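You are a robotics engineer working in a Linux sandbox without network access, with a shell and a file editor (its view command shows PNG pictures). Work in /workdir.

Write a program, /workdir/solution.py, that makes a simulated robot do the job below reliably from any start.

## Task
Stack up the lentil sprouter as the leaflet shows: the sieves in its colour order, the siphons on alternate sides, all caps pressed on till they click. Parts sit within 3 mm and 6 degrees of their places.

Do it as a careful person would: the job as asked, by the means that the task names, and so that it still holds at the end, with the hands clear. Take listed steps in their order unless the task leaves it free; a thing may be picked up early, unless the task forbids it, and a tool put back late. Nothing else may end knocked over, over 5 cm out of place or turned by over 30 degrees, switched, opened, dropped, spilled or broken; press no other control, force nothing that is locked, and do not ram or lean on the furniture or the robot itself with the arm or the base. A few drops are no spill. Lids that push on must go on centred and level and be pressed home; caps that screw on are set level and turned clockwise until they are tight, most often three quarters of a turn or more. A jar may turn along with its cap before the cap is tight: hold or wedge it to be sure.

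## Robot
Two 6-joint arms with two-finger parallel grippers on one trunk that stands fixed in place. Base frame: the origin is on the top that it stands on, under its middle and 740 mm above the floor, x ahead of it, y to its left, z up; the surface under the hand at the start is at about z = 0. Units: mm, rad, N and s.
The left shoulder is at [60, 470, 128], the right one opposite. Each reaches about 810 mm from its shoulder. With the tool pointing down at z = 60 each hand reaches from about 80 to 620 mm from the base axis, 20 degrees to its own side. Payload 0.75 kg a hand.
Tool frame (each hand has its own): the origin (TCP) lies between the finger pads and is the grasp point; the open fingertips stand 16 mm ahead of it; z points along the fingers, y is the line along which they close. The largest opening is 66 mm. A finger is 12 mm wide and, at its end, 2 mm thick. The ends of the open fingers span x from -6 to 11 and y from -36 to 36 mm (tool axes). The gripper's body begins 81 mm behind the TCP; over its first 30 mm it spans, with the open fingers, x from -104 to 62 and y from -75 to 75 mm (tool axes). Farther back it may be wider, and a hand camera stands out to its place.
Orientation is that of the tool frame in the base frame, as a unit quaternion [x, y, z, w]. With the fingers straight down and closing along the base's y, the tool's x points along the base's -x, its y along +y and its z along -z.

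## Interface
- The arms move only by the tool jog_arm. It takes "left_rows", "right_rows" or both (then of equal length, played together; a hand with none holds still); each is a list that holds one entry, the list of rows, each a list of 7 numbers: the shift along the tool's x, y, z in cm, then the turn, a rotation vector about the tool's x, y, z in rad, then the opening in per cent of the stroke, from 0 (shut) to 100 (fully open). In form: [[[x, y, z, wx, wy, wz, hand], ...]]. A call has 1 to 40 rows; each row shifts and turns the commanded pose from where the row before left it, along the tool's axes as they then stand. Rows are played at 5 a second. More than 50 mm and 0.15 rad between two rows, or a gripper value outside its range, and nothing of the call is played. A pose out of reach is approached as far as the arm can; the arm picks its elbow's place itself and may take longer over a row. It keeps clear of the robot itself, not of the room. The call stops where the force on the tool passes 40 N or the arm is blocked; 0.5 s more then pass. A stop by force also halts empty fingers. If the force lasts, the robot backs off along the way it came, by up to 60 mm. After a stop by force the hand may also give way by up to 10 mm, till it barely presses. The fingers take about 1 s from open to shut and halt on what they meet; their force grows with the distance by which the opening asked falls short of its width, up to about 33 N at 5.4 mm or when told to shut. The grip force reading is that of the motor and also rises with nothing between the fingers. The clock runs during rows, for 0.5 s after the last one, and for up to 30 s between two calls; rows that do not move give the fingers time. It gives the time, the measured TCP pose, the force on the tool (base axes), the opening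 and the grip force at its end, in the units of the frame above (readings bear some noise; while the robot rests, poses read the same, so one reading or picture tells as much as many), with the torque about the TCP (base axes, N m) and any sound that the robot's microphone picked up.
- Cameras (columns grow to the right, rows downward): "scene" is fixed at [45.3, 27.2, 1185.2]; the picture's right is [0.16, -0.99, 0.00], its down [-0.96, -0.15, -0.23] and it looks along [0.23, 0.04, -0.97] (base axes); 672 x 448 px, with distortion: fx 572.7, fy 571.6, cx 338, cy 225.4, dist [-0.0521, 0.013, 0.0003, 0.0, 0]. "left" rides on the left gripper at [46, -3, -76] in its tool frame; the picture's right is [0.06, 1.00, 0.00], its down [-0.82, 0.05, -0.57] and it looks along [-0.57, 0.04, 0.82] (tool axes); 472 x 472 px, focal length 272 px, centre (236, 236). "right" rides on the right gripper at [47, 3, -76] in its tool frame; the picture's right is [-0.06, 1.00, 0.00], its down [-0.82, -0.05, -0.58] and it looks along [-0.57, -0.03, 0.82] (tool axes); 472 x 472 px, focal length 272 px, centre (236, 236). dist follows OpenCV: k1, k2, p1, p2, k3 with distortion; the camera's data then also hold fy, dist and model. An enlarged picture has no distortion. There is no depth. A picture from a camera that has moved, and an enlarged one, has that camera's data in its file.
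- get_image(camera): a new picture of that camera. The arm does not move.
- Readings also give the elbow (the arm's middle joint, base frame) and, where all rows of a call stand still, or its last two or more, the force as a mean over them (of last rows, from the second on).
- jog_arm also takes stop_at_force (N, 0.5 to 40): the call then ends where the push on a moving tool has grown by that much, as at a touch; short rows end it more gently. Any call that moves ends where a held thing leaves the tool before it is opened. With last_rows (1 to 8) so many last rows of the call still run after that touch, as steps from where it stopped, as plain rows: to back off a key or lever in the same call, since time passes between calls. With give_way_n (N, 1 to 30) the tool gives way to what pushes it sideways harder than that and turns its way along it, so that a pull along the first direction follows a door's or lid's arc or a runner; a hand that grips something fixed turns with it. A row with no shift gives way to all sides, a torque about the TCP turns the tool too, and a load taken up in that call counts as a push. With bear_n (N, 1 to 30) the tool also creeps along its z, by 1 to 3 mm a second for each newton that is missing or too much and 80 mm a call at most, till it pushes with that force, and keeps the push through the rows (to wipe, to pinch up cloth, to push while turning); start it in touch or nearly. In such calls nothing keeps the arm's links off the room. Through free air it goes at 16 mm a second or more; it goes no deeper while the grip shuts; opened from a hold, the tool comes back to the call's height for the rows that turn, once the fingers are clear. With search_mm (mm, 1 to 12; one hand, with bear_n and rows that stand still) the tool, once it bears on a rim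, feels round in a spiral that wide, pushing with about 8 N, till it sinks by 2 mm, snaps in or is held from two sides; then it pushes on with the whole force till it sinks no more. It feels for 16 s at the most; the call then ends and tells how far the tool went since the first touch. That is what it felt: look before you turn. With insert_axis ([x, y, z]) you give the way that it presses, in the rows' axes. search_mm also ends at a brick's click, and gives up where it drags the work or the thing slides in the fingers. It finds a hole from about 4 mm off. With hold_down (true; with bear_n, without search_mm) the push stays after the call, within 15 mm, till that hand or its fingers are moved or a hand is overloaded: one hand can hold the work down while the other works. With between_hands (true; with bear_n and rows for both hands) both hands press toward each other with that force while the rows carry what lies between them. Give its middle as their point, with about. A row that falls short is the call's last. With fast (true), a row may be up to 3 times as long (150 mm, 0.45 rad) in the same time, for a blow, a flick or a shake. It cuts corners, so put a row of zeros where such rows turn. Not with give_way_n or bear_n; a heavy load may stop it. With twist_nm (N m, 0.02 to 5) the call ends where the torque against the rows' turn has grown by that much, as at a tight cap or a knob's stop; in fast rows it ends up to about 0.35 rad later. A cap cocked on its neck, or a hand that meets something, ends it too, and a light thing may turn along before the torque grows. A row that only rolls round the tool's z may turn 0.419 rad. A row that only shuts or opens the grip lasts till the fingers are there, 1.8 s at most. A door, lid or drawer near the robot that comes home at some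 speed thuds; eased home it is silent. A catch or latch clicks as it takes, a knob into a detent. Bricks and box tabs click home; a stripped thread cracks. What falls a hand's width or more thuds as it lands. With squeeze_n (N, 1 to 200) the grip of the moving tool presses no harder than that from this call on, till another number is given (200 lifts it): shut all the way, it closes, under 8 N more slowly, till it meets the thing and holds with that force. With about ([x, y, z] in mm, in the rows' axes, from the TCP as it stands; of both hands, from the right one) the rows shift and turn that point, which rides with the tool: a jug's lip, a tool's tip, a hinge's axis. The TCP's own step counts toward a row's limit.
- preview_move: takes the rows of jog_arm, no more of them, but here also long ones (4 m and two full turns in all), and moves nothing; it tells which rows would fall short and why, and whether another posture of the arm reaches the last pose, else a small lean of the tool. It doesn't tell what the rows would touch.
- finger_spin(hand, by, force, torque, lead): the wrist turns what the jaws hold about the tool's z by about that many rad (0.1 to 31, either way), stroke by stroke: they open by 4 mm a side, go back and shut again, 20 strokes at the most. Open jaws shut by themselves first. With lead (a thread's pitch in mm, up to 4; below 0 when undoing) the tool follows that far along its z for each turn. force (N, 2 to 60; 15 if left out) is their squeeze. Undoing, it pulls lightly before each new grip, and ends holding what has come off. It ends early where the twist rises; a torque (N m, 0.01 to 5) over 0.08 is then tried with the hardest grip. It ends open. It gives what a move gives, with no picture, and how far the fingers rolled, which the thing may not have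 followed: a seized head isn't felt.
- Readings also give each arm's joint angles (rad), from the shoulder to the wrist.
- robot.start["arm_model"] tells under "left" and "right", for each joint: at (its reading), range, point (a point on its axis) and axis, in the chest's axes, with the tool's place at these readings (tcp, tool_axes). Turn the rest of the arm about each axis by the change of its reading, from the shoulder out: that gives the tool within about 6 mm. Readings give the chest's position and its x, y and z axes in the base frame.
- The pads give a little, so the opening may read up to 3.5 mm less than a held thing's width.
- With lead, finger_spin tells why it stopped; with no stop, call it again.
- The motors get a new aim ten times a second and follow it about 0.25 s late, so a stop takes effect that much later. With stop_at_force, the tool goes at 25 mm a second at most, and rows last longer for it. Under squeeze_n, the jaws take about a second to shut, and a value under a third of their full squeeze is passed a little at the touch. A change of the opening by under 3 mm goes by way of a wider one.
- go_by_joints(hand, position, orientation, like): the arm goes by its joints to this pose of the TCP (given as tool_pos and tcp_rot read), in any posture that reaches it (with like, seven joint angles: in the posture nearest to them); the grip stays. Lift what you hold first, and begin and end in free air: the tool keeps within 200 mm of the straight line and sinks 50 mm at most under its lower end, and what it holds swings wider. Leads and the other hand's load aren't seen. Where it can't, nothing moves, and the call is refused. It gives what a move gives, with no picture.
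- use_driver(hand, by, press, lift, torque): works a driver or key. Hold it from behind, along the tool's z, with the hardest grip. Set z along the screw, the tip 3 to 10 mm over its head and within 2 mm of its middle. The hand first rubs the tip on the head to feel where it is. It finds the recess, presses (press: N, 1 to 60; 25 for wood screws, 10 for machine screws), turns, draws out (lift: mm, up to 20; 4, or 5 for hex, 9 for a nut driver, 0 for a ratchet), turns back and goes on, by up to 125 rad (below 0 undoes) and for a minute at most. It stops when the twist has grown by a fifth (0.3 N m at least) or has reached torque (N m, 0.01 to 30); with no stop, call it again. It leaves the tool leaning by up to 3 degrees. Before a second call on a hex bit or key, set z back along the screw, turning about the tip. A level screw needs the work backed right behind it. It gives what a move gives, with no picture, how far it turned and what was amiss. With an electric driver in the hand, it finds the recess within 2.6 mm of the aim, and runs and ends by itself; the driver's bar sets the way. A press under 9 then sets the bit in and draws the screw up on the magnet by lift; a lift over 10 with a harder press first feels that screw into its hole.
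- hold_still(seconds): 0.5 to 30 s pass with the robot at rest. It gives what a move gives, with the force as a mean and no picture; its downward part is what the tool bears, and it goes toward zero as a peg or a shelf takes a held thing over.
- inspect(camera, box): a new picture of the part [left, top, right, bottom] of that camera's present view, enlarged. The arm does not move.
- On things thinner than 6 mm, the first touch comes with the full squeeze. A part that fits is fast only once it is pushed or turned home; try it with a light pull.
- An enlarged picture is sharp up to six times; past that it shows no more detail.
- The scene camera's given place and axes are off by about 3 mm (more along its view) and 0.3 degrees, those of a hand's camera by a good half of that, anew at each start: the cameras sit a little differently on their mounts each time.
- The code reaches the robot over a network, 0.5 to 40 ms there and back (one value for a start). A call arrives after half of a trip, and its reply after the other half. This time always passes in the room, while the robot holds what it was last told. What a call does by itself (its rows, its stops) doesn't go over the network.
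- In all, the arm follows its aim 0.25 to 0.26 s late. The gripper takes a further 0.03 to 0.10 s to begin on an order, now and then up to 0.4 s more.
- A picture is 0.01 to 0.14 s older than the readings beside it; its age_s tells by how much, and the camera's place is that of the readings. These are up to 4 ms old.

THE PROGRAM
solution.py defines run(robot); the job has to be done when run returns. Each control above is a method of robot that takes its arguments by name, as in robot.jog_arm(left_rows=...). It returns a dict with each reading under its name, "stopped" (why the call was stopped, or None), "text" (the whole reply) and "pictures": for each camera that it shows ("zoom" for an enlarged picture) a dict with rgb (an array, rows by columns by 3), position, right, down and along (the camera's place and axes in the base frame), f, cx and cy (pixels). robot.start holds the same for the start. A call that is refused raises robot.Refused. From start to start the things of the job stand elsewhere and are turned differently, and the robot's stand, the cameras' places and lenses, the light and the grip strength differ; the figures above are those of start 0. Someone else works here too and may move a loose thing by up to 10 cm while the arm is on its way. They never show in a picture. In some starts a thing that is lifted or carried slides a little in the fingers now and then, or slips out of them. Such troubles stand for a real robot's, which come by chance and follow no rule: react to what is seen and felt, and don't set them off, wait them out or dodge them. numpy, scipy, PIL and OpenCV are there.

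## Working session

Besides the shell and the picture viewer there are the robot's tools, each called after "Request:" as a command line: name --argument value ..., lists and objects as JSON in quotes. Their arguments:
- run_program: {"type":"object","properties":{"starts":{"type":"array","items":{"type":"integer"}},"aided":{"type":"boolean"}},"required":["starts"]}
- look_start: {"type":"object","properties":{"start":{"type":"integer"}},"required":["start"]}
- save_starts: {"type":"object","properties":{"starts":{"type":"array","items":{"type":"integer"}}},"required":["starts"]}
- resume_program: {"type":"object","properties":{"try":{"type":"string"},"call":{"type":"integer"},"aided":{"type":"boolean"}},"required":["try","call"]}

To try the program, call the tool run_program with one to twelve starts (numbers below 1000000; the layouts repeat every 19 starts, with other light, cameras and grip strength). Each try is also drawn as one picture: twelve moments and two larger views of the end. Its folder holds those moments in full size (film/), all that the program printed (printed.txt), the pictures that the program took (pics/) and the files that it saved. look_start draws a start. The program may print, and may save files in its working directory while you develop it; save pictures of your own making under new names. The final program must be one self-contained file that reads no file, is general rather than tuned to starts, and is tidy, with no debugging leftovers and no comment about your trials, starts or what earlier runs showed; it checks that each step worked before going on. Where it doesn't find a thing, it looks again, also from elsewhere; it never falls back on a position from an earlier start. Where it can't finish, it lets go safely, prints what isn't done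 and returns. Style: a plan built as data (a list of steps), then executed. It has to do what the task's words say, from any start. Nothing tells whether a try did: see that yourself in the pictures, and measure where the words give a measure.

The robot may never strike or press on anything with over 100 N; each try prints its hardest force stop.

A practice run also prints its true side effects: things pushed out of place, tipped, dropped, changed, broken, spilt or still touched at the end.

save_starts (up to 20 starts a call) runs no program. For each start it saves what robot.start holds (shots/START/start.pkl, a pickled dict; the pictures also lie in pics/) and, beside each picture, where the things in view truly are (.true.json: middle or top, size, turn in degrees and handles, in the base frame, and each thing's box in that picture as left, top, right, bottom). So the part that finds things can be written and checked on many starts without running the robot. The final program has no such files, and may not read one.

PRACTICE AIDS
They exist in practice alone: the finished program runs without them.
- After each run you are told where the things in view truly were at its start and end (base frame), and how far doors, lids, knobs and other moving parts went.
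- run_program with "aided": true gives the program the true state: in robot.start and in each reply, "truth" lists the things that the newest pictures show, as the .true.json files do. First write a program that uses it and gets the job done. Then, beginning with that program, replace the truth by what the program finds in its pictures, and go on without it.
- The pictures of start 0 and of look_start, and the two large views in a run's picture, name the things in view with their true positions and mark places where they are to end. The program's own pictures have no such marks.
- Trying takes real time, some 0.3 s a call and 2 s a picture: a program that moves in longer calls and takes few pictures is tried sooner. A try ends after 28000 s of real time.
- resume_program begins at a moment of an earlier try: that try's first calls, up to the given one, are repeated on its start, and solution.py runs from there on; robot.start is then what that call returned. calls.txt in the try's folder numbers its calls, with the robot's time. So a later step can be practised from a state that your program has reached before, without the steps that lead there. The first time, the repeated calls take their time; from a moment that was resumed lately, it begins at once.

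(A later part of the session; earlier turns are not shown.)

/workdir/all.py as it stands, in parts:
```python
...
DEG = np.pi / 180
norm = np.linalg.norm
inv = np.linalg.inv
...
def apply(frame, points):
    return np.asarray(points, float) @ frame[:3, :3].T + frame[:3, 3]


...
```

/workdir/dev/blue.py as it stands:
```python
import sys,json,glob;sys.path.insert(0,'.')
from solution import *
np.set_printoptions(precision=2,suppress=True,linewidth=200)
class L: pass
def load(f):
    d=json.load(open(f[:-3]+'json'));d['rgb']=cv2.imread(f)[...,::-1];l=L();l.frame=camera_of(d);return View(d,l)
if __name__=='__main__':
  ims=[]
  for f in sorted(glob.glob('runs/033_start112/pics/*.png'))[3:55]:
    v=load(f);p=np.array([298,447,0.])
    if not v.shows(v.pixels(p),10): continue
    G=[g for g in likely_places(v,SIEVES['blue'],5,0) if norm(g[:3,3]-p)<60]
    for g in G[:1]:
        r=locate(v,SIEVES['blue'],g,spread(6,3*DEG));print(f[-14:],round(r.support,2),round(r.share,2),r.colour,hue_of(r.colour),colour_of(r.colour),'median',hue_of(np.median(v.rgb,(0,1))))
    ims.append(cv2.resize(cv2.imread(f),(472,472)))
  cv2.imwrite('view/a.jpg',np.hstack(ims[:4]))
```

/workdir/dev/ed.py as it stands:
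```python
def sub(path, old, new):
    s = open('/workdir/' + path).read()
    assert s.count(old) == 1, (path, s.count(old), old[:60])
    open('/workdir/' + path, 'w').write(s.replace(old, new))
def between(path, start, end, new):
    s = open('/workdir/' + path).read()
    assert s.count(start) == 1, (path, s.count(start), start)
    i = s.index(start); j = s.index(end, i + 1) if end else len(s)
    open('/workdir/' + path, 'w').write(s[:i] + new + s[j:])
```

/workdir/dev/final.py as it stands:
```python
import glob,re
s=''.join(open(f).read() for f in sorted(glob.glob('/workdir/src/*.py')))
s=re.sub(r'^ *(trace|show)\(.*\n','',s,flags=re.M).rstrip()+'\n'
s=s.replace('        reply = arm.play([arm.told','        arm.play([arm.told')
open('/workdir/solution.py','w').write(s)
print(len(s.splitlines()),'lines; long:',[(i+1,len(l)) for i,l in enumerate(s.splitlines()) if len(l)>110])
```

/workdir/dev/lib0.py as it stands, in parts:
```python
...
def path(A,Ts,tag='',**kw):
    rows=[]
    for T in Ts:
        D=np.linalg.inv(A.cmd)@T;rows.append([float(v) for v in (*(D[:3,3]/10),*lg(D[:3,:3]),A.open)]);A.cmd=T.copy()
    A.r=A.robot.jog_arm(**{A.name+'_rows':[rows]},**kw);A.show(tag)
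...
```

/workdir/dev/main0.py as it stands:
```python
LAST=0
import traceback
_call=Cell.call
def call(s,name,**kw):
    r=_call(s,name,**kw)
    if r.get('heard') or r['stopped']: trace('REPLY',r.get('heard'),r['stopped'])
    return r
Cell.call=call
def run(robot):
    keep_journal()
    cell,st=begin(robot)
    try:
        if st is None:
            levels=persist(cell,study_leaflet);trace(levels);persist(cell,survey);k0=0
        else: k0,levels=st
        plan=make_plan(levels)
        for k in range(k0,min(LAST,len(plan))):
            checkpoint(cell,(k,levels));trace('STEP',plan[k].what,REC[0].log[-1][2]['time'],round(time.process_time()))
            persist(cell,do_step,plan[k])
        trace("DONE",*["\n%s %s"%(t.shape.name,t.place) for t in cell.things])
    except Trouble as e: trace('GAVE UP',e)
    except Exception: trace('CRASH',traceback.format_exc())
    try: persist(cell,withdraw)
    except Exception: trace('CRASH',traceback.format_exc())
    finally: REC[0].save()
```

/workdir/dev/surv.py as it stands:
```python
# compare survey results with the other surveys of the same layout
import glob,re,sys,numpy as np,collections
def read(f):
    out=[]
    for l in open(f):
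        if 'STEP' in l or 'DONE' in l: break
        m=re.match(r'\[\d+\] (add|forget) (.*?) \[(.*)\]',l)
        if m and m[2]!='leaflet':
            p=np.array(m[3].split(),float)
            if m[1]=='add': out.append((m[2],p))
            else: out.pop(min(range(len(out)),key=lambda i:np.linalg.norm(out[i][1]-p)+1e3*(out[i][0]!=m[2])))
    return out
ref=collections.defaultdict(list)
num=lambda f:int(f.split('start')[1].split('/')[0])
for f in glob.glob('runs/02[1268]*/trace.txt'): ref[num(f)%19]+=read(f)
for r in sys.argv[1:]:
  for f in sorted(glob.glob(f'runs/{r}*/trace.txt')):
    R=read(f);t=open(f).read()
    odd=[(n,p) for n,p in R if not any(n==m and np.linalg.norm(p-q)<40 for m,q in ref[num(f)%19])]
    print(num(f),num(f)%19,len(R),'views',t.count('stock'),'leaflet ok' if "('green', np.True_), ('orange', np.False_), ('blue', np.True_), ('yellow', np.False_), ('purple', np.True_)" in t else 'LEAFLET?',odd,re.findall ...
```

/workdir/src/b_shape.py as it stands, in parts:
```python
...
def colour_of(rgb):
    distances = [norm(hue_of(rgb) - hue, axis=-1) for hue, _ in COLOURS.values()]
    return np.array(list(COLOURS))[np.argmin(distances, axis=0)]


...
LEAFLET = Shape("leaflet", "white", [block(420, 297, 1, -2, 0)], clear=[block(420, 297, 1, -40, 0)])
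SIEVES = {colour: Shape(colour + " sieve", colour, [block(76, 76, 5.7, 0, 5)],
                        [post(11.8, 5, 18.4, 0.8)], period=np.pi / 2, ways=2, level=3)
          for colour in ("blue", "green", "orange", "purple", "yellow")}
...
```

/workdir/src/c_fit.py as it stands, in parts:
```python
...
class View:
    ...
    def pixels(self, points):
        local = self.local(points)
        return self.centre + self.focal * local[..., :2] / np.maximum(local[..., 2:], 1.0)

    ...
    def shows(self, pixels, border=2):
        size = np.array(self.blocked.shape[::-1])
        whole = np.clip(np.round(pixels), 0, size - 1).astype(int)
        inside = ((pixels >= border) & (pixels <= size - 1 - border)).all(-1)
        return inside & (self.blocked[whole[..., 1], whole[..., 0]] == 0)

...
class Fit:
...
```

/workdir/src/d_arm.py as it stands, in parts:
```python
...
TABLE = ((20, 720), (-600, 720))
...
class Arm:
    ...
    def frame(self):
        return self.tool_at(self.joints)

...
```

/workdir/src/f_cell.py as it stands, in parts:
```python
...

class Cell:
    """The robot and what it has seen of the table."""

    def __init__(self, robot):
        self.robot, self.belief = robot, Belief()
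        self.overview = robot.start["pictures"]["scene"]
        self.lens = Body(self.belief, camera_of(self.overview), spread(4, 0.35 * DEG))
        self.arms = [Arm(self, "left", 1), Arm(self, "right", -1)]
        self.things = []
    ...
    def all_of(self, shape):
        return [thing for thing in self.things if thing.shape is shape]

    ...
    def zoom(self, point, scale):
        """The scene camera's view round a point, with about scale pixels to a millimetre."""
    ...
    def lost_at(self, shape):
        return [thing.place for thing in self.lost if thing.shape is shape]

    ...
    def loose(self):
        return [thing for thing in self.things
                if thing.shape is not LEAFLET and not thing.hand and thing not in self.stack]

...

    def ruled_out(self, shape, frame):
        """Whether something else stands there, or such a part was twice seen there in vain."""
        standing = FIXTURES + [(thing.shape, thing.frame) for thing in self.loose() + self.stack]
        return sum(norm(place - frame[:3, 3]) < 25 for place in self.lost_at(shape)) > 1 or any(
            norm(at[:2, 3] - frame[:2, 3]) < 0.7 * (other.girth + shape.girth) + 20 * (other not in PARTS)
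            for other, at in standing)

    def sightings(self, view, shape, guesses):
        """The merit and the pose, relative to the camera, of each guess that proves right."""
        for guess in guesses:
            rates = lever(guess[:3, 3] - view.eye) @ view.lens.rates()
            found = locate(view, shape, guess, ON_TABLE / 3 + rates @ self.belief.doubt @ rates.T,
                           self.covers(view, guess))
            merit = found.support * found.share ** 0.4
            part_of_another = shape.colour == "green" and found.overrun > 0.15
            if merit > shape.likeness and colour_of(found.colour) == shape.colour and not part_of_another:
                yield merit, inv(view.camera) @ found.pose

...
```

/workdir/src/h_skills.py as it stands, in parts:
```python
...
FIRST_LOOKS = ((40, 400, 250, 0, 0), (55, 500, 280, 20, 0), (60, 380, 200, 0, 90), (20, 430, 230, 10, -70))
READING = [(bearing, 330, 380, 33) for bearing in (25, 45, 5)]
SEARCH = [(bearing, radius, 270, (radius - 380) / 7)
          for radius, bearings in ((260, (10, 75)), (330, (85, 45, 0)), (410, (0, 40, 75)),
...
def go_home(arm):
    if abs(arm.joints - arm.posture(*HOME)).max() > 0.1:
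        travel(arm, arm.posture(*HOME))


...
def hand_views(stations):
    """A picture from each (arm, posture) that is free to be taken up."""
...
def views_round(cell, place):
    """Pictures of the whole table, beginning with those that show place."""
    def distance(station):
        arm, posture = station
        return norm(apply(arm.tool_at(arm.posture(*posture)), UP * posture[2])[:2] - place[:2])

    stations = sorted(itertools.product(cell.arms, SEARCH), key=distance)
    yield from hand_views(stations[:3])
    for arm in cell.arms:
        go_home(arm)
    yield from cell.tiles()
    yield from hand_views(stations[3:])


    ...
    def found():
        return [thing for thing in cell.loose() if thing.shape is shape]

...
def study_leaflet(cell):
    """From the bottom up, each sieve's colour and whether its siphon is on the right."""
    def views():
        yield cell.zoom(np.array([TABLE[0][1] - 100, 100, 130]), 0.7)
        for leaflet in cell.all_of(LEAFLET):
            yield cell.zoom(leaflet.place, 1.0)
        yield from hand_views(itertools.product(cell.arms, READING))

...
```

Request:
run_program --starts '[112,200,201,202,203,204,205,206,207,208,209,210]' --aided true

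```text
start 112: the program ran to its end; ended at 110 s after 54 calls; force stops 0; side effects: none; picture: runs/035_start112/film.png
truly, at the start (base frame, mm): drip pan middle [393.0, -1.0, 20.0], turned -90.0 degrees; sprouting tray middle [191.0, -268.0, 20.0], turned 29.0 degrees; green seed sieve middle [362.0, 188.0, 9.0], turned -79.0 degrees; sprouting tray middle [257.0, -418.0, 20.0], turned -54.0 degrees; orange seed sieve middle [105.0, -61.0, 9.0], turned 17.0 degrees; sprouting tray middle [321.0, -177.0, 20.0], turned -89.0 degrees; blue seed sieve middle [298.0, 447.0, 9.0], turned 125.0 degrees; sprouting tray middle [437.0, -362.0, 20.0], turned -58.0 degrees; yellow seed sieve middle [474.0, 415.0, 9.0], turned -64.0 degrees; sprouting tray middle [508.0, -211.0, 20.0], turned -94.0 degrees; purple seed sieve middle [153.0, 303.0, 9.0], turned -101.0 degrees; sprouter lid middle [605.0, -313.0, 15.0], turned 54.0 degrees; watering funnel middle [253.0, -13.0, 21.0], turned -68.0 degrees; siphon cap middle [252.0, 162.0, 9.0], turned 53.0 degrees; siphon cap middle [196.0, 150.0, 9.0], turned 153.0 degrees; siphon cap middle [136.0, 170.0, 9.0], turned -127.0 degrees
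truly, at the end (base frame, mm): drip pan middle [393.0, -1.0, 20.0], turned -90.0 degrees; sprouting tray middle [191.0, -268.0, 20.0], turned 29.0 degrees; green seed sieve middle [362.0, 188.0, 9.0], turned -79.0 degrees; sprouting tray middle [257.0, -418.0, 20.0], turned -54.0 degrees; orange seed sieve middle [105.0, -61.0, 9.0], turned 17.0 degrees; sprouting tray middle [321.0, -177.0, 20.0], turned -89.0 degrees; blue seed sieve middle [298.0, 447.0, 9.0], turned 125.0 degrees; sprouting tray middle [437.0, -362.0, 20.0], turned -58.0 degrees; yellow seed sieve middle [474.0, 415.0, 9.0], turned -64.0 degrees; sprouting tray middle [508.0, -211.0, 20.0], turned -94.0 degrees; purple seed sieve middle [153.0, 303.0, 9.0], turned -101.0 degrees; sprouter lid middle [605.0, -313.0, 15.0], turned 54.0 degrees; watering funnel middle [253.0, -13.0, 21.0], turned -68.0 degrees; siphon cap middle [252.0, 162.0, 9.0], turned 53.0 degrees; siphon cap middle [196.0, 150.0, 9.0], turned 153.0 degrees; siphon cap middle [136.0, 170.0, 9.0], turned -127.0 degrees

start 200: the program ran to its end; ended at 136 s after 65 calls; force stops 0; side effects: none; picture: runs/035_start200/film.png
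truly, at the start (base frame, mm): drip pan middle [393.0, 70.0, 20.0], turned -90.0 degrees; sprouting tray middle [124.0, -102.0, 20.0], turned -51.0 degrees; green seed sieve middle [137.0, 208.0, 9.0], turned -104.0 degrees; sprouting tray middle [233.0, -304.0, 20.0], turned 41.0 degrees; orange seed sieve middle [302.0, 214.0, 9.0], turned -100.0 degrees; sprouting tray middle [395.0, -150.0, 20.0], turned -86.0 degrees; blue seed sieve middle [417.0, 447.0, 9.0], turned -135.0 degrees; sprouting tray middle [411.0, -408.0, 20.0], turned -154.0 degrees; yellow seed sieve middle [468.0, 267.0, 9.0], turned -75.0 degrees; sprouting tray middle [600.0, -153.0, 20.0], turned -47.0 degrees; purple seed sieve middle [211.0, 408.0, 9.0], turned -8.0 degrees; sprouter lid middle [560.0, -268.0, 15.0], turned 142.0 degrees; watering funnel middle [243.0, -13.0, 21.0], turned -104.0 degrees; siphon cap middle [361.0, 282.0, 9.0], turned 61.0 degrees; siphon cap middle [308.0, -35.0, 9.0], turned -99.0 degrees; siphon cap middle [200.0, 33.0, 9.0], turned -146.0 degrees
truly, at the end (base frame, mm): drip pan middle [393.0, 70.0, 20.0], turned -90.0 degrees; sprouting tray middle [124.0, -102.0, 20.0], turned -51.0 degrees; green seed sieve middle [137.0, 208.0, 9.0], turned -104.0 degrees; sprouting tray middle [233.0, -304.0, 20.0], turned 41.0 degrees; orange seed sieve middle [302.0, 214.0, 9.0], turned -100.0 degrees; sprouting tray middle [395.0, -150.0, 20.0], turned -86.0 degrees; blue seed sieve middle [417.0, 447.0, 9.0], turned -135.0 degrees; sprouting tray middle [411.0, -408.0, 20.0], turned -154.0 degrees; yellow seed sieve middle [468.0, 267.0, 9.0], turned -75.0 degrees; sprouting tray middle [600.0, -153.0, 20.0], turned -47.0 degrees; purple seed sieve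 middle [211.0, 408.0, 9.0], turned -8.0 degrees; sprouter lid middle [560.0, -268.0, 15.0], turned 142.0 degrees; watering funnel middle [243.0, -13.0, 21.0], turned -104.0 degrees; siphon cap middle [361.0, 282.0, 9.0], turned 61.0 degrees; siphon cap middle [308.0, -35.0, 9.0], turned -99.0 degrees; siphon cap middle [200.0, 33.0, 9.0], turned -146.0 degrees

start 201: the program ran to its end; ended at 134 s after 65 calls; force stops 0; side effects: none; picture: runs/035_start201/film.png
truly, at the start (base frame, mm): 
truly, at the end (base frame, mm):

start 202: the program ran to its end; ended at 83 s after 35 calls; force stops 0; side effects: none; picture: runs/035_start202/film.png
truly, at the start (base frame, mm): 
truly, at the end (base frame, mm):

start 203: the program ran to its end; ended at 126 s after 56 calls; force stops 0; side effects: none; picture: runs/035_start203/film.png
truly, at the start (base frame, mm): 
truly, at the end (base frame, mm):

start 204: the program ran to its end; ended at 79 s after 33 calls; force stops 0; side effects: none; picture: runs/035_start204/film.png
truly, at the start (base frame, mm): 
truly, at the end (base frame, mm):

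start 205: the program ran to its end; ended at 79 s after 31 calls; force stops 0; side effects: none; picture: runs/035_start205/film.png
truly, at the start (base frame, mm): 
truly, at the end (base frame, mm):

start 206: the program ran to its end; ended at 78 s after 32 calls; force stops 0; side effects: none; picture: runs/035_start206/film.png
truly, at the start (base frame, mm): 
truly, at the end (base frame, mm):

start 207: the program ran to its end; ended at 123 s after 64 calls; force stops 0; side effects: none; picture: runs/035_start207/film.png
truly, at the start (base frame, mm): drip pan middle [393.0, -1.0, 20.0], turned -90.0 degrees; sprouting tray middle [191.0, -268.0, 20.0], turned 29.0 degrees; green seed sieve middle [362.0, 188.0, 9.0], turned -79.0 degrees; sprouting tray middle [257.0, -418.0, 20.0], turned -54.0 degrees; orange seed sieve middle [105.0, -61.0, 9.0], turned 17.0 degrees; sprouting tray middle [322.0, -177.0, 20.0], turned -89.0 degrees; blue seed sieve middle [298.0, 447.0, 9.0], turned 125.0 degrees; sprouting tray middle [437.0, -362.0, 20.0], turned -58.0 degrees; yellow seed sieve middle [474.0, 415.0, 9.0], turned -64.0 degrees; sprouting tray middle [509.0, -211.0, 20.0], turned -94.0 degrees; purple seed sieve middle [153.0, 303.0, 9.0], turned -101.0 degrees; sprouter lid middle [605.0, -313.0, 15.0], turned 54.0 degrees; watering funnel middle [253.0, -13.0, 21.0], turned -68.0 degrees; siphon cap middle [252.0, 162.0, 9.0], turned 53.0 degrees; siphon cap middle [196.0, 150.0, 9.0], turned 153.0 degrees; siphon cap middle [136.0, 171.0, 9.0], turned -127.0 degrees
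truly, at the end (base frame, mm): drip pan middle [393.0, -1.0, 20.0], turned -90.0 degrees; sprouting tray middle [191.0, -268.0, 20.0], turned 29.0 degrees; green seed sieve middle [362.0, 188.0, 9.0], turned -79.0 degrees; sprouting tray middle [257.0, -418.0, 20.0], turned -54.0 degrees; orange seed sieve middle [105.0, -61.0, 9.0], turned 17.0 degrees; sprouting tray middle [322.0, -177.0, 20.0], turned -89.0 degrees; blue seed sieve middle [298.0, 447.0, 9.0], turned 125.0 degrees; sprouting tray middle [437.0, -362.0, 20.0], turned -58.0 degrees; yellow seed sieve middle [474.0, 415.0, 9.0], turned -64.0 degrees; sprouting tray middle [509.0, -211.0, 20.0], turned -94.0 degrees; purple seed sieve middle [153.0, 303.0, 9.0], turned -101.0 degrees; sprouter lid middle [605.0, -313.0, 15.0], turned 54.0 degrees; watering funnel middle [253.0, -13.0, 21.0], turned -68.0 degrees; siphon cap middle [252.0, 162.0, 9.0], turned 53.0 degrees; siphon cap middle [196.0, 150.0, 9.0], turned 153.0 degrees; siphon cap middle [136.0, 171.0, 9.0], turned -127.0 degrees

start 208: the program ran to its end; ended at 79 s after 35 calls; force stops 0; side effects: none; picture: runs/035_start208/film.png
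truly, at the start (base frame, mm): drip pan middle [393.0, -1.0, 20.0], turned -90.0 degrees; sprouting tray middle [133.0, -72.0, 20.0], turned 145.0 degrees; green seed sieve middle [243.0, 392.0, 9.0], turned -4.0 degrees; sprouting tray middle [255.0, -294.0, 20.0], turned 155.0 degrees; orange seed sieve middle [279.0, 98.0, 9.0], turned -140.0 degrees; sprouting tray middle [398.0, -203.0, 20.0], turned -91.0 degrees; blue seed sieve middle [442.0, 484.0, 9.0], turned -92.0 degrees; sprouting tray middle [348.0, -458.0, 20.0], turned -159.0 degrees; yellow seed sieve middle [475.0, 138.0, 9.0], turned -86.0 degrees; sprouting tray middle [512.0, -231.0, 20.0], turned -100.0 degrees; purple seed sieve middle [335.0, 263.0, 9.0], turned -83.0 degrees; sprouter lid middle [631.0, -380.0, 15.0], turned 116.0 degrees; watering funnel middle [281.0, -72.0, 21.0], turned -96.0 degrees; siphon cap middle [109.0, 284.0, 9.0], turned -83.0 degrees; siphon cap middle [143.0, 49.0, 9.0], turned -3.0 degrees; siphon cap middle [179.0, 200.0, 9.0], turned -66.0 degrees
truly, at the end (base frame, mm): drip pan middle [393.0, -1.0, 20.0], turned -90.0 degrees; sprouting tray middle [133.0, -72.0, 20.0], turned 145.0 degrees; green seed sieve middle [243.0, 392.0, 9.0], turned -4.0 degrees; sprouting tray middle [255.0, -294.0, 20.0], turned 155.0 degrees; orange seed sieve middle [279.0, 98.0, 9.0], turned -140.0 degrees; sprouting tray middle [398.0, -203.0, 20.0], turned -91.0 degrees; blue seed sieve middle [442.0, 484.0, 9.0], turned -92.0 degrees; sprouting tray middle [348.0, -458.0, 20.0], turned -159.0 degrees; yellow seed sieve middle [475.0, 138.0, 9.0], turned -86.0 degrees; sprouting tray middle [512.0, -231.0, 20.0], turned -100.0 degrees; purple seed sieve middle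 [335.0, 263.0, 9.0], turned -83.0 degrees; sprouter lid middle [631.0, -380.0, 15.0], turned 116.0 degrees; watering funnel middle [281.0, -72.0, 21.0], turned -96.0 degrees; siphon cap middle [109.0, 284.0, 9.0], turned -83.0 degrees; siphon cap middle [143.0, 49.0, 9.0], turned -3.0 degrees; siphon cap middle [179.0, 200.0, 9.0], turned -66.0 degrees

start 209: the program ran to its end; ended at 82 s after 34 calls; force stops 0; side effects: none; picture: runs/035_start209/film.png
truly, at the start (base frame, mm): 
truly, at the end (base frame, mm):

start 210: the program ran to its end; ended at 98 s after 35 calls; force stops 0; side effects: none; picture: runs/035_start210/film.png
truly, at the start (base frame, mm): drip pan middle [358.0, 35.0, 20.0], turned -90.0 degrees; sprouting tray middle [151.0, -112.0, 20.0], turned -78.0 degrees; green seed sieve middle [420.0, 303.0, 9.0], turned -113.0 degrees; sprouting tray middle [185.0, -270.0, 20.0], turned -139.0 degrees; orange seed sieve middle [289.0, 187.0, 9.0], turned -100.0 degrees; sprouting tray middle [376.0, -138.0, 20.0], turned -87.0 degrees; blue seed sieve middle [474.0, 495.0, 9.0], turned -27.0 degrees; sprouting tray middle [358.0, -310.0, 20.0], turned -93.0 degrees; yellow seed sieve middle [445.0, 163.0, 9.0], turned -109.0 degrees; sprouting tray middle [520.0, -161.0, 20.0], turned -92.0 degrees; purple seed sieve middle [337.0, 334.0, 9.0], turned -108.0 degrees; sprouter lid middle [497.0, -348.0, 15.0], turned -69.0 degrees; watering funnel middle [207.0, 13.0, 21.0], turned -85.0 degrees; siphon cap middle [236.0, 367.0, 9.0], turned -61.0 degrees; siphon cap middle [205.0, 428.0, 9.0], turned -142.0 degrees; vent cap middle [120.0, 198.0, 8.0], turned -161.0 degrees
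truly, at the end (base frame, mm): drip pan middle [358.0, 35.0, 20.0], turned -90.0 degrees; sprouting tray middle [151.0, -112.0, 20.0], turned -78.0 degrees; green seed sieve middle [420.0, 303.0, 9.0], turned -113.0 degrees; sprouting tray middle [185.0, -270.0, 20.0], turned -139.0 degrees; orange seed sieve middle [289.0, 187.0, 9.0], turned -100.0 degrees; sprouting tray middle [376.0, -138.0, 20.0], turned -87.0 degrees; blue seed sieve middle [474.0, 495.0, 9.0], turned -27.0 degrees; sprouting tray middle [358.0, -310.0, 20.0], turned -93.0 degrees; yellow seed sieve middle [445.0, 163.0, 9.0], turned -109.0 degrees; sprouting tray middle [520.0, -161.0, 20.0], turned -92.0 degrees; purple seed sieve middle [337.0, 334.0, 9.0], turned -108.0 degrees; sprouter lid middle [497.0, -348.0, 15.0], turned -69.0 degrees; vent cap middle [120.0, 198.0, 8.0], turned -161.0 degrees
```

```bash
cd /workdir && python3 dev/surv.py 035
```

```text
112 17 19 views 8 leaflet ok [] ['TROUBLE the leaflet could not be read']
200 10 19 views 23 leaflet ok [] []
201 11 19 views 23 leaflet ok [] []
202 12 19 views 8 leaflet ok [] []
203 13 19 views 17 leaflet ok [] []
204 14 19 views 8 leaflet ok [] []
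205 15 19 views 8 leaflet ok [] []
206 16 19 views 8 leaflet ok [('vent cap', array([ 258.94, -493.33,    0.  ]))] []
207 17 19 views 22 leaflet ok [] []
208 18 19 views 8 leaflet ok [] ['forget siphon cap [717.49 199.46  -0.  ]']
209 0 19 views 8 leaflet ok [] []
210 1 19 views 10 leaflet ok [] ['forget orange sieve [291.19 190.    -0.  ]']
```

```bash
cd /workdir && head -8 runs/035_start112/trace.txt | cut -c1-160; grep -n -B1 -A2 "vent" runs/035_start206/trace.txt | cut -c1-160; grep -B3 -A6 "forget" runs/035_start210/trace.txt | cut -c1-200; ls runs/035_start112/pics/*.png | head -20 | xargs -n1 basename | tr '\n' ' '; ls runs/035_start206/pics/*.png | head -20 | xargs -n1 basename | tr '\n' ' '; ls runs/035_start210/*.jpg | xargs -n1 basename | tr '\n' ' '
```

```text
[5] add leaflet [588.93 159.74 131.53]
[17] TROUBLE the leaflet could not be read
[29] [('green', np.True_), ('orange', np.False_), ('blue', np.True_), ('yellow', np.False_), ('purple', np.True_)]
[35] add vent cap [247.45  89.04   0.  ]
[35] add siphon cap [282.17 255.55   0.  ]
[35] add siphon cap [240.11 140.1    0.  ]
[35] add siphon cap [290.52  70.55   0.  ]
[35] add funnel [242.8 -29.8   0. ]
18-[14] add blue sieve [311.66 383.48   0.  ]
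19:[14] add vent cap [ 258.94 -493.33    0.  ]
20-[16] add siphon cap [517.68 388.59   0.  ]
21-[16] stock H yello 1.00/1.00 purpl 1.00/1.00 green 1.00/1.00 orang 1.00/0.90 sipho 0.94/1.00 sipho 0.96/1.00
--
47-blue sieve [310.96 383.65  -0.  ] 
48:vent cap [ 263.62 -491.19   -0.  ] 
49-siphon cap [517.85 389.29  -0.  ] 
50-siphon cap [169.49 328.16  -0.  ]
[13] add tray [ 521.98 -160.38    0.  ]
[13] add tray [ 187.7  -268.55    0.  ]
[13] add yellow sieve [447.63 165.71   0.  ]
[15] forget orange sieve [291.19 190.    -0.  ]
[15] stock H green 1.00/1.00 yello 1.00/1.00 orang 0.00/0.00
[17] stock H tray 1.00/1.00 tray 0.95/0.85
[19] add orange sieve [289.27 188.26   0.  ]
[19] stock H sipho 0.96/1.00 sipho 0.95/1.00 sipho 0.98/1.00 orang 1.00/0.75
[21] stock H green 1.00/0.70
[24] stock H tray 0.97/1.00 tray 0.99/0.99 lid 1.00/0.87
000_left.png 000_right.png 000_scene.png 006_zoom.png 007_zoom.png 009_left.png 011_left.png 015_right.png 017_right.png 020_right.png 022_zoom.png 023_zoom.png 025_left.png 028_left.png 031_right.png 034_right.png 035_zoom.png 036_zoom.png 037_zoom.png 038_zoom.png 000_left.png 000_right.png 000_scene.png 006_zoom.png 007_zoom.png 008_zoom.png 009_zoom.png 010_zoom.png 011_zoom.png 012_zoom.png 013_zoom.png 014_zoom.png 015_zoom.png 018_left.png 020_left.png 023_left.png 026_left.png 030_right.png 032_right.png 035_right.png v0015_l_stock.jpg v0017_l_stock.jpg v0019_l_stock.jpg v0021_l_stock.jpg v0024_r_stock.jpg v0026_r_stock.jpg v0028_r_stock.jpg v0030_r_stock.jpg v0032_r_stock.jpg v0034_r_stock.jpg 
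```

```bash
cd /workdir && python3 - <<'E'
import sys;sys.path.insert(0,'dev')
from blue import *
ims=[cv2.resize(cv2.imread(f'runs/035_start112/pics/{n}.png'),(472,472)) for n in '007_zoom 009_left 011_left 015_right 017_right 020_right'.split()]
ims.append(cv2.resize(cv2.imread('runs/035_start210/v0015_l_stock.jpg'),(472,472)))
for f in sorted(glob.glob('runs/035_start206/pics/*zoom.png'))[::-1]:
    v=load(f);u=v.pixels(np.array([259,-493,7.]))
    if v.shows(u):
        im=cv2.imread(f);cv2.circle(im,tuple(u.astype(int)),25,(255,0,255));ims.append(cv2.resize(im,(472,472)));break
cv2.imwrite('view/a.jpg',np.vstack([np.hstack(ims[:4]),np.hstack(ims[4:8])]))
E
```

```text
(no output)
```

View /workdir/view/a.jpg

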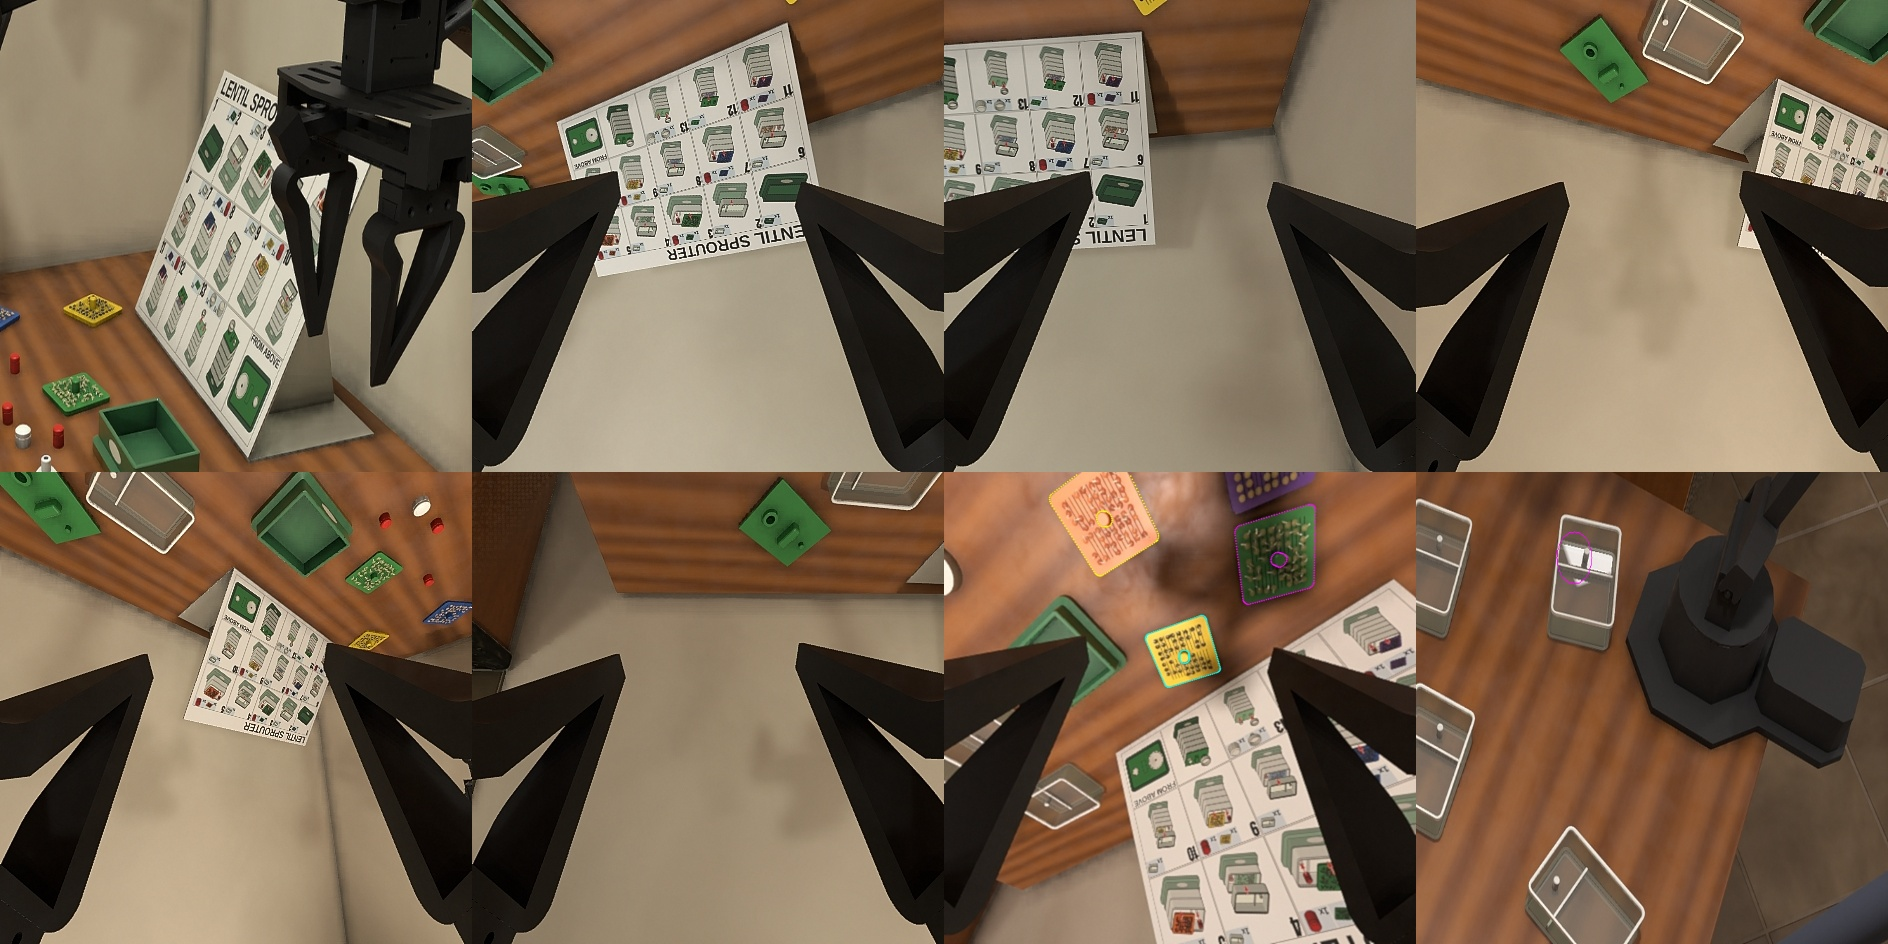

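```bash
cd /workdir && cat > /tmp/e.py <<'E'
import sys;sys.path.insert(0,'dev')
from ed import *
sub('src/f_cell.py',"""        another_sieve = found.support and thing.shape in SIEVES.values() and thing in self.loose() \\
            and colour_of(found.colour) != thing.shape.colour
        return Fit(thing.frame) if another_sieve else found
""","""        return Fit(thing.frame) if thing in self.loose() and is_other_sieve(thing.shape, found) else found
""")
sub('src/f_cell.py','''class Cell:''','''def is_other_sieve(shape, found):
    """Whether the outline found for a sieve plainly has the colour of another one."""
    if shape not in SIEVES.values() or not found.support or found.colour.max() > 245:
        return False
    return SIEVES.get(colour_of(found.colour), shape) is not shape


class Cell:''')
between('src/f_cell.py','    def ruled_out','    def sightings','''    def ruled_out(self, shape, frame):
        """Whether something else stands there, or such a part was twice seen there in vain."""
        place, parts = frame[:3, 3], [(thing.shape, thing.frame) for thing in self.loose() + self.stack]
        crowded = any(norm(at[:2, 3] - place[:2]) < 0.7 * (other.girth + shape.girth) + margin
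                      for others, margin in ((parts, 0), (FIXTURES, 20)) for other, at in others)
        inside = any((abs(apply(inv(at), place)) < other.skin.max(0))[:2].all() for other, at in parts)
        return crowded or inside or sum(norm(lost - place) < 25 for lost in self.lost_at(shape)) > 1

''')
sub('src/h_skills.py',"READING = [(bearing, 330, 380, 33) for bearing in (25, 45, 5)]\n","")
between('src/h_skills.py','    def views():\n        yield cell.zoom(np.array','    for arm in cell.arms:\n        go_home(arm)\n    levels','''    def place():
        return np.array([(TABLE[0][1] - 100, 100, 130), *[seen.place for seen in cell.all_of(LEAFLET)]][-1])

    def stations():
        for arm, aside in itertools.product(cell.arms, (-90, 90, -220, 220)):
            x, y, _ = place() + (0, aside, 0) - arm.shoulder
            yield arm, (-arm.side * np.arctan2(y, x) / DEG, np.clip(np.hypot(x, y) - 280, 340, 490), 380, 38)

    def views():
        yield cell.zoom(place(), 0.7)
        yield cell.zoom(place(), 1.0)
        for view in hand_views(stations()):
            yield view
            yield cell.zoom(place(), 0.9)

''')
E
python3 /tmp/e.py; python3 dev/final.py; bash dev/mk.sh dev/main0.py; for f in runs/02[1268]*/trace.txt runs/035*/trace.txt; do n=$(grep -m1 "np.True_" $f | cut -d']' -f1 | tr -d '['); [ "$n" -gt 6 ] && echo -n "${f:14:-10}:$n "; done
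```

```text
2081 lines; long: []
70:8 58:8 64:13 66:15 74:15 97:15 112:29 200:8 201:8 202:8 203:13 207:8 209:8 
```

Request:
run_program --starts '[112,64,66,97,203,206,210,209]' --aided true

```text
start 112: the program ran to its end; ended at 85 s after 35 calls; force stops 0; side effects: none; picture: runs/036_start112/film.png
truly, at the start (base frame, mm): drip pan middle [393.0, -1.0, 20.0], turned -90.0 degrees; sprouting tray middle [191.0, -268.0, 20.0], turned 29.0 degrees; green seed sieve middle [362.0, 188.0, 9.0], turned -79.0 degrees; sprouting tray middle [257.0, -418.0, 20.0], turned -54.0 degrees; orange seed sieve middle [105.0, -61.0, 9.0], turned 17.0 degrees; sprouting tray middle [321.0, -177.0, 20.0], turned -89.0 degrees; blue seed sieve middle [298.0, 447.0, 9.0], turned 125.0 degrees; sprouting tray middle [437.0, -362.0, 20.0], turned -58.0 degrees; yellow seed sieve middle [474.0, 415.0, 9.0], turned -64.0 degrees; sprouting tray middle [508.0, -211.0, 20.0], turned -94.0 degrees; purple seed sieve middle [153.0, 303.0, 9.0], turned -101.0 degrees; sprouter lid middle [605.0, -313.0, 15.0], turned 54.0 degrees; watering funnel middle [253.0, -13.0, 21.0], turned -68.0 degrees; siphon cap middle [252.0, 162.0, 9.0], turned 53.0 degrees; siphon cap middle [196.0, 150.0, 9.0], turned 153.0 degrees; siphon cap middle [136.0, 170.0, 9.0], turned -127.0 degrees
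truly, at the end (base frame, mm): drip pan middle [393.0, -1.0, 20.0], turned -90.0 degrees; sprouting tray middle [191.0, -268.0, 20.0], turned 29.0 degrees; green seed sieve middle [362.0, 188.0, 9.0], turned -79.0 degrees; sprouting tray middle [257.0, -418.0, 20.0], turned -54.0 degrees; orange seed sieve middle [105.0, -61.0, 9.0], turned 17.0 degrees; sprouting tray middle [321.0, -177.0, 20.0], turned -89.0 degrees; blue seed sieve middle [298.0, 447.0, 9.0], turned 125.0 degrees; sprouting tray middle [437.0, -362.0, 20.0], turned -58.0 degrees; yellow seed sieve middle [474.0, 415.0, 9.0], turned -64.0 degrees; sprouting tray middle [508.0, -211.0, 20.0], turned -94.0 degrees; purple seed sieve middle [153.0, 303.0, 9.0], turned -101.0 degrees; sprouter lid middle [605.0, -313.0, 15.0], turned 54.0 degrees; watering funnel middle [253.0, -13.0, 21.0], turned -68.0 degrees; siphon cap middle [252.0, 162.0, 9.0], turned 53.0 degrees; siphon cap middle [196.0, 150.0, 9.0], turned 153.0 degrees; siphon cap middle [136.0, 170.0, 9.0], turned -127.0 degrees

start 64: the program ran to its end; ended at 148 s after 67 calls; force stops 0; side effects: none; picture: runs/036_start64/film.png
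truly, at the start (base frame, mm): drip pan middle [393.0, -1.0, 20.0], turned -90.0 degrees; sprouting tray middle [287.0, -182.0, 20.0], turned -97.0 degrees; green seed sieve middle [433.0, 336.0, 9.0], turned 124.0 degrees; sprouting tray middle [129.0, -249.0, 20.0], turned 46.0 degrees; orange seed sieve middle [290.0, 147.0, 9.0], turned -62.0 degrees; sprouting tray middle [427.0, -160.0, 20.0], turned -83.0 degrees; blue seed sieve middle [291.0, 502.0, 9.0], turned 132.0 degrees; sprouting tray middle [339.0, -403.0, 20.0], turned 42.0 degrees; yellow seed sieve middle [479.0, 127.0, 9.0], turned -58.0 degrees; sprouting tray middle [537.0, -221.0, 20.0], turned -87.0 degrees; purple seed sieve middle [337.0, 403.0, 9.0], turned -54.0 degrees; sprouter lid middle [596.0, -368.0, 15.0], turned -150.0 degrees; watering funnel middle [268.0, -21.0, 21.0], turned -90.0 degrees; siphon cap middle [349.0, 197.0, 9.0], turned 59.0 degrees; siphon cap middle [153.0, 79.0, 9.0], turned -49.0 degrees; siphon cap middle [217.0, 64.0, 9.0], turned 171.0 degrees
truly, at the end (base frame, mm): drip pan middle [393.0, -1.0, 20.0], turned -90.0 degrees; sprouting tray middle [287.0, -182.0, 20.0], turned -97.0 degrees; green seed sieve middle [433.0, 336.0, 9.0], turned 124.0 degrees; sprouting tray middle [129.0, -249.0, 20.0], turned 46.0 degrees; orange seed sieve middle [290.0, 147.0, 9.0], turned -62.0 degrees; sprouting tray middle [427.0, -160.0, 20.0], turned -83.0 degrees; blue seed sieve middle [291.0, 502.0, 9.0], turned 132.0 degrees; sprouting tray middle [339.0, -403.0, 20.0], turned 42.0 degrees; yellow seed sieve middle [479.0, 127.0, 9.0], turned -58.0 degrees; sprouting tray middle [537.0, -221.0, 20.0], turned -87.0 degrees; purple seed sieve middle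 [337.0, 403.0, 9.0], turned -54.0 degrees; sprouter lid middle [596.0, -368.0, 15.0], turned -150.0 degrees; watering funnel middle [268.0, -21.0, 21.0], turned -90.0 degrees; siphon cap middle [212.0, -121.0, 9.0], turned -62.0 degrees; siphon cap middle [349.0, 197.0, 9.0], turned 59.0 degrees; siphon cap middle [153.0, 79.0, 9.0], turned -49.0 degrees

start 66: the program ran to its end; ended at 100 s after 37 calls; force stops 0; side effects: none; picture: runs/036_start66/film.png
truly, at the start (base frame, mm): drip pan middle [370.0, 30.0, 20.0], turned -74.0 degrees; sprouting tray middle [154.0, -146.0, 20.0], turned -74.0 degrees; green seed sieve middle [447.0, 237.0, 9.0], turned -88.0 degrees; sprouting tray middle [275.0, -356.0, 20.0], turned -61.0 degrees; orange seed sieve middle [240.0, 136.0, 9.0], turned 64.0 degrees; sprouting tray middle [366.0, -179.0, 20.0], turned -60.0 degrees; blue seed sieve middle [397.0, 444.0, 9.0], turned -82.0 degrees; sprouting tray middle [449.0, -349.0, 20.0], turned -99.0 degrees; yellow seed sieve middle [473.0, 149.0, 9.0], turned -90.0 degrees; sprouting tray middle [492.0, -145.0, 20.0], turned -75.0 degrees; purple seed sieve middle [315.0, 262.0, 9.0], turned -90.0 degrees; sprouter lid middle [604.0, -421.0, 15.0], turned 124.0 degrees; watering funnel middle [249.0, -10.0, 21.0], turned -93.0 degrees; siphon cap middle [162.0, 10.0, 9.0], turned 29.0 degrees; siphon cap middle [134.0, 283.0, 9.0], turned -56.0 degrees; siphon cap middle [170.0, 183.0, 9.0], turned 138.0 degrees
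truly, at the end (base frame, mm): drip pan middle [370.0, 30.0, 20.0], turned -74.0 degrees; sprouting tray middle [154.0, -146.0, 20.0], turned -74.0 degrees; green seed sieve middle [447.0, 237.0, 9.0], turned -88.0 degrees; sprouting tray middle [275.0, -356.0, 20.0], turned -61.0 degrees; orange seed sieve middle [240.0, 136.0, 9.0], turned 64.0 degrees; sprouting tray middle [366.0, -179.0, 20.0], turned -60.0 degrees; blue seed sieve middle [397.0, 444.0, 9.0], turned -82.0 degrees; sprouting tray middle [449.0, -349.0, 20.0], turned -99.0 degrees; yellow seed sieve middle [473.0, 149.0, 9.0], turned -90.0 degrees; sprouting tray middle [492.0, -145.0, 20.0], turned -75.0 degrees; purple seed sieve middle [315.0, 262.0, 9.0], turned -90.0 degrees; sprouter lid middle [604.0, -421.0, 15.0], turned 124.0 degrees; siphon cap middle [134.0, 283.0, 9.0], turned -56.0 degrees; siphon cap middle [170.0, 183.0, 9.0], turned 138.0 degrees; siphon cap middle [170.0, 348.0, 9.0], turned -30.0 degrees; siphon cap middle [103.0, 238.0, 9.0], turned -153.0 degrees

start 97: the program ran to its end; ended at 96 s after 40 calls; force stops 0; side effects: none; picture: runs/036_start97/film.png
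truly, at the start (base frame, mm): drip pan middle [393.0, -1.0, 20.0], turned -90.0 degrees; sprouting tray middle [123.0, -83.0, 20.0], turned 76.0 degrees; green seed sieve middle [442.0, 249.0, 9.0], turned -83.0 degrees; sprouting tray middle [185.0, -263.0, 20.0], turned -50.0 degrees; orange seed sieve middle [320.0, 172.0, 9.0], turned -95.0 degrees; sprouting tray middle [414.0, -179.0, 20.0], turned -84.0 degrees; blue seed sieve middle [147.0, 240.0, 9.0], turned 1.0 degrees; sprouting tray middle [426.0, -343.0, 20.0], turned -112.0 degrees; yellow seed sieve middle [474.0, 141.0, 9.0], turned -91.0 degrees; sprouting tray middle [578.0, -276.0, 20.0], turned -75.0 degrees; purple seed sieve middle [326.0, 299.0, 9.0], turned -94.0 degrees; sprouter lid middle [522.0, -439.0, 15.0], turned 59.0 degrees; watering funnel middle [229.0, -10.0, 21.0], turned -71.0 degrees; siphon cap middle [310.0, -134.0, 9.0], turned -52.0 degrees; siphon cap middle [331.0, -101.0, 9.0], turned 162.0 degrees; siphon cap middle [261.0, -138.0, 9.0], turned 136.0 degrees
truly, at the end (base frame, mm): drip pan middle [393.0, -1.0, 20.0], turned -90.0 degrees; sprouting tray middle [123.0, -83.0, 20.0], turned 76.0 degrees; green seed sieve middle [442.0, 249.0, 9.0], turned -83.0 degrees; sprouting tray middle [185.0, -263.0, 20.0], turned -50.0 degrees; sprouting tray middle [414.0, -179.0, 20.0], turned -84.0 degrees; sprouting tray middle [426.0, -343.0, 20.0], turned -112.0 degrees; yellow seed sieve middle [474.0, 141.0, 9.0], turned -91.0 degrees; sprouting tray middle [578.0, -276.0, 20.0], turned -75.0 degrees; purple seed sieve middle [326.0, 299.0, 9.0], turned -94.0 degrees; sprouter lid middle [522.0, -439.0, 15.0], turned 59.0 degrees; watering funnel middle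 [229.0, -10.0, 21.0], turned -71.0 degrees; siphon cap middle [310.0, -134.0, 9.0], turned -52.0 degrees; siphon cap middle [331.0, -101.0, 9.0], turned 162.0 degrees; siphon cap middle [261.0, -138.0, 9.0], turned 136.0 degrees; siphon cap middle [285.0, 436.0, 9.0], turned -141.0 degrees; vent cap middle [131.0, 368.0, 8.0], turned 36.0 degrees

start 203: the program ran to its end; ended at 120 s after 53 calls; force stops 0; side effects: none; picture: runs/036_start203/film.png
truly, at the start (base frame, mm): 
truly, at the end (base frame, mm):

start 206: the program ran to its end; ended at 123 s after 63 calls; force stops 0; side effects: none; picture: runs/036_start206/film.png
truly, at the start (base frame, mm): 
truly, at the end (base frame, mm):

start 210: the program ran to its end; ended at 98 s after 35 calls; force stops 0; side effects: none; picture: runs/036_start210/film.png
truly, at the start (base frame, mm): drip pan middle [358.0, 35.0, 20.0], turned -90.0 degrees; sprouting tray middle [151.0, -112.0, 20.0], turned -78.0 degrees; green seed sieve middle [420.0, 303.0, 9.0], turned -113.0 degrees; sprouting tray middle [185.0, -270.0, 20.0], turned -139.0 degrees; orange seed sieve middle [289.0, 187.0, 9.0], turned -100.0 degrees; sprouting tray middle [376.0, -138.0, 20.0], turned -87.0 degrees; blue seed sieve middle [474.0, 495.0, 9.0], turned -27.0 degrees; sprouting tray middle [358.0, -310.0, 20.0], turned -93.0 degrees; yellow seed sieve middle [445.0, 163.0, 9.0], turned -109.0 degrees; sprouting tray middle [520.0, -161.0, 20.0], turned -92.0 degrees; purple seed sieve middle [337.0, 334.0, 9.0], turned -108.0 degrees; sprouter lid middle [497.0, -348.0, 15.0], turned -69.0 degrees; watering funnel middle [207.0, 13.0,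 21.0], turned -85.0 degrees; siphon cap middle [236.0, 367.0, 9.0], turned -61.0 degrees; siphon cap middle [205.0, 428.0, 9.0], turned -142.0 degrees; vent cap middle [120.0, 198.0, 8.0], turned -161.0 degrees
truly, at the end (base frame, mm): drip pan middle [358.0, 35.0, 20.0], turned -90.0 degrees; sprouting tray middle [151.0, -112.0, 20.0], turned -78.0 degrees; green seed sieve middle [420.0, 303.0, 9.0], turned -113.0 degrees; sprouting tray middle [185.0, -270.0, 20.0], turned -139.0 degrees; orange seed sieve middle [289.0, 187.0, 9.0], turned -100.0 degrees; sprouting tray middle [376.0, -138.0, 20.0], turned -87.0 degrees; blue seed sieve middle [474.0, 495.0, 9.0], turned -27.0 degrees; sprouting tray middle [358.0, -310.0, 20.0], turned -93.0 degrees; yellow seed sieve middle [445.0, 163.0, 9.0], turned -109.0 degrees; sprouting tray middle [520.0, -161.0, 20.0], turned -92.0 degrees; purple seed sieve middle [337.0, 334.0, 9.0], turned -108.0 degrees; sprouter lid middle [497.0, -348.0, 15.0], turned -69.0 degrees; vent cap middle [120.0, 198.0, 8.0], turned -161.0 degrees

start 209: the program ran to its end; ended at 82 s after 35 calls; force stops 0; side effects: none; picture: runs/036_start209/film.png
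truly, at the start (base frame, mm): 
truly, at the end (base frame, mm):
```

```bash
cd /workdir && python3 dev/surv.py 036; grep -m1 "np.True_" runs/036*/trace.txt | cut -c1-40
```

```text
112 17 19 views 8 leaflet ok [] []
203 13 19 views 17 leaflet ok [] []
206 16 19 views 23 leaflet ok [] []
209 0 19 views 8 leaflet ok [] []
210 1 19 views 10 leaflet ok [] []
64 7 19 views 24 leaflet ok [] []
66 9 19 views 10 leaflet ok [] []
97 2 19 views 10 leaflet ok [] []
runs/036_start112/trace.txt:[11] [('gree
runs/036_start203/trace.txt:[11] [('gree
runs/036_start206/trace.txt:[5] [('green
runs/036_start209/trace.txt:[9] [('green
runs/036_start210/trace.txt:[5] [('green
runs/036_start64/trace.txt:[11] [('green
runs/036_start66/trace.txt:[8] [('green'
runs/036_start97/trace.txt:[11] [('green
```

```bash
cd /workdir && python3 dev/final.py && cp solution.py dev/solution_037.py && rm -rf dev/src_037 && cp -r src dev/src_037; grep -nE "trace|show\(|truth|open\(|pickle" solution.py; df -h . | tail -1
```

```text
2081 lines; long: []
/dev/vda        252G   13G   69G  15% /
```

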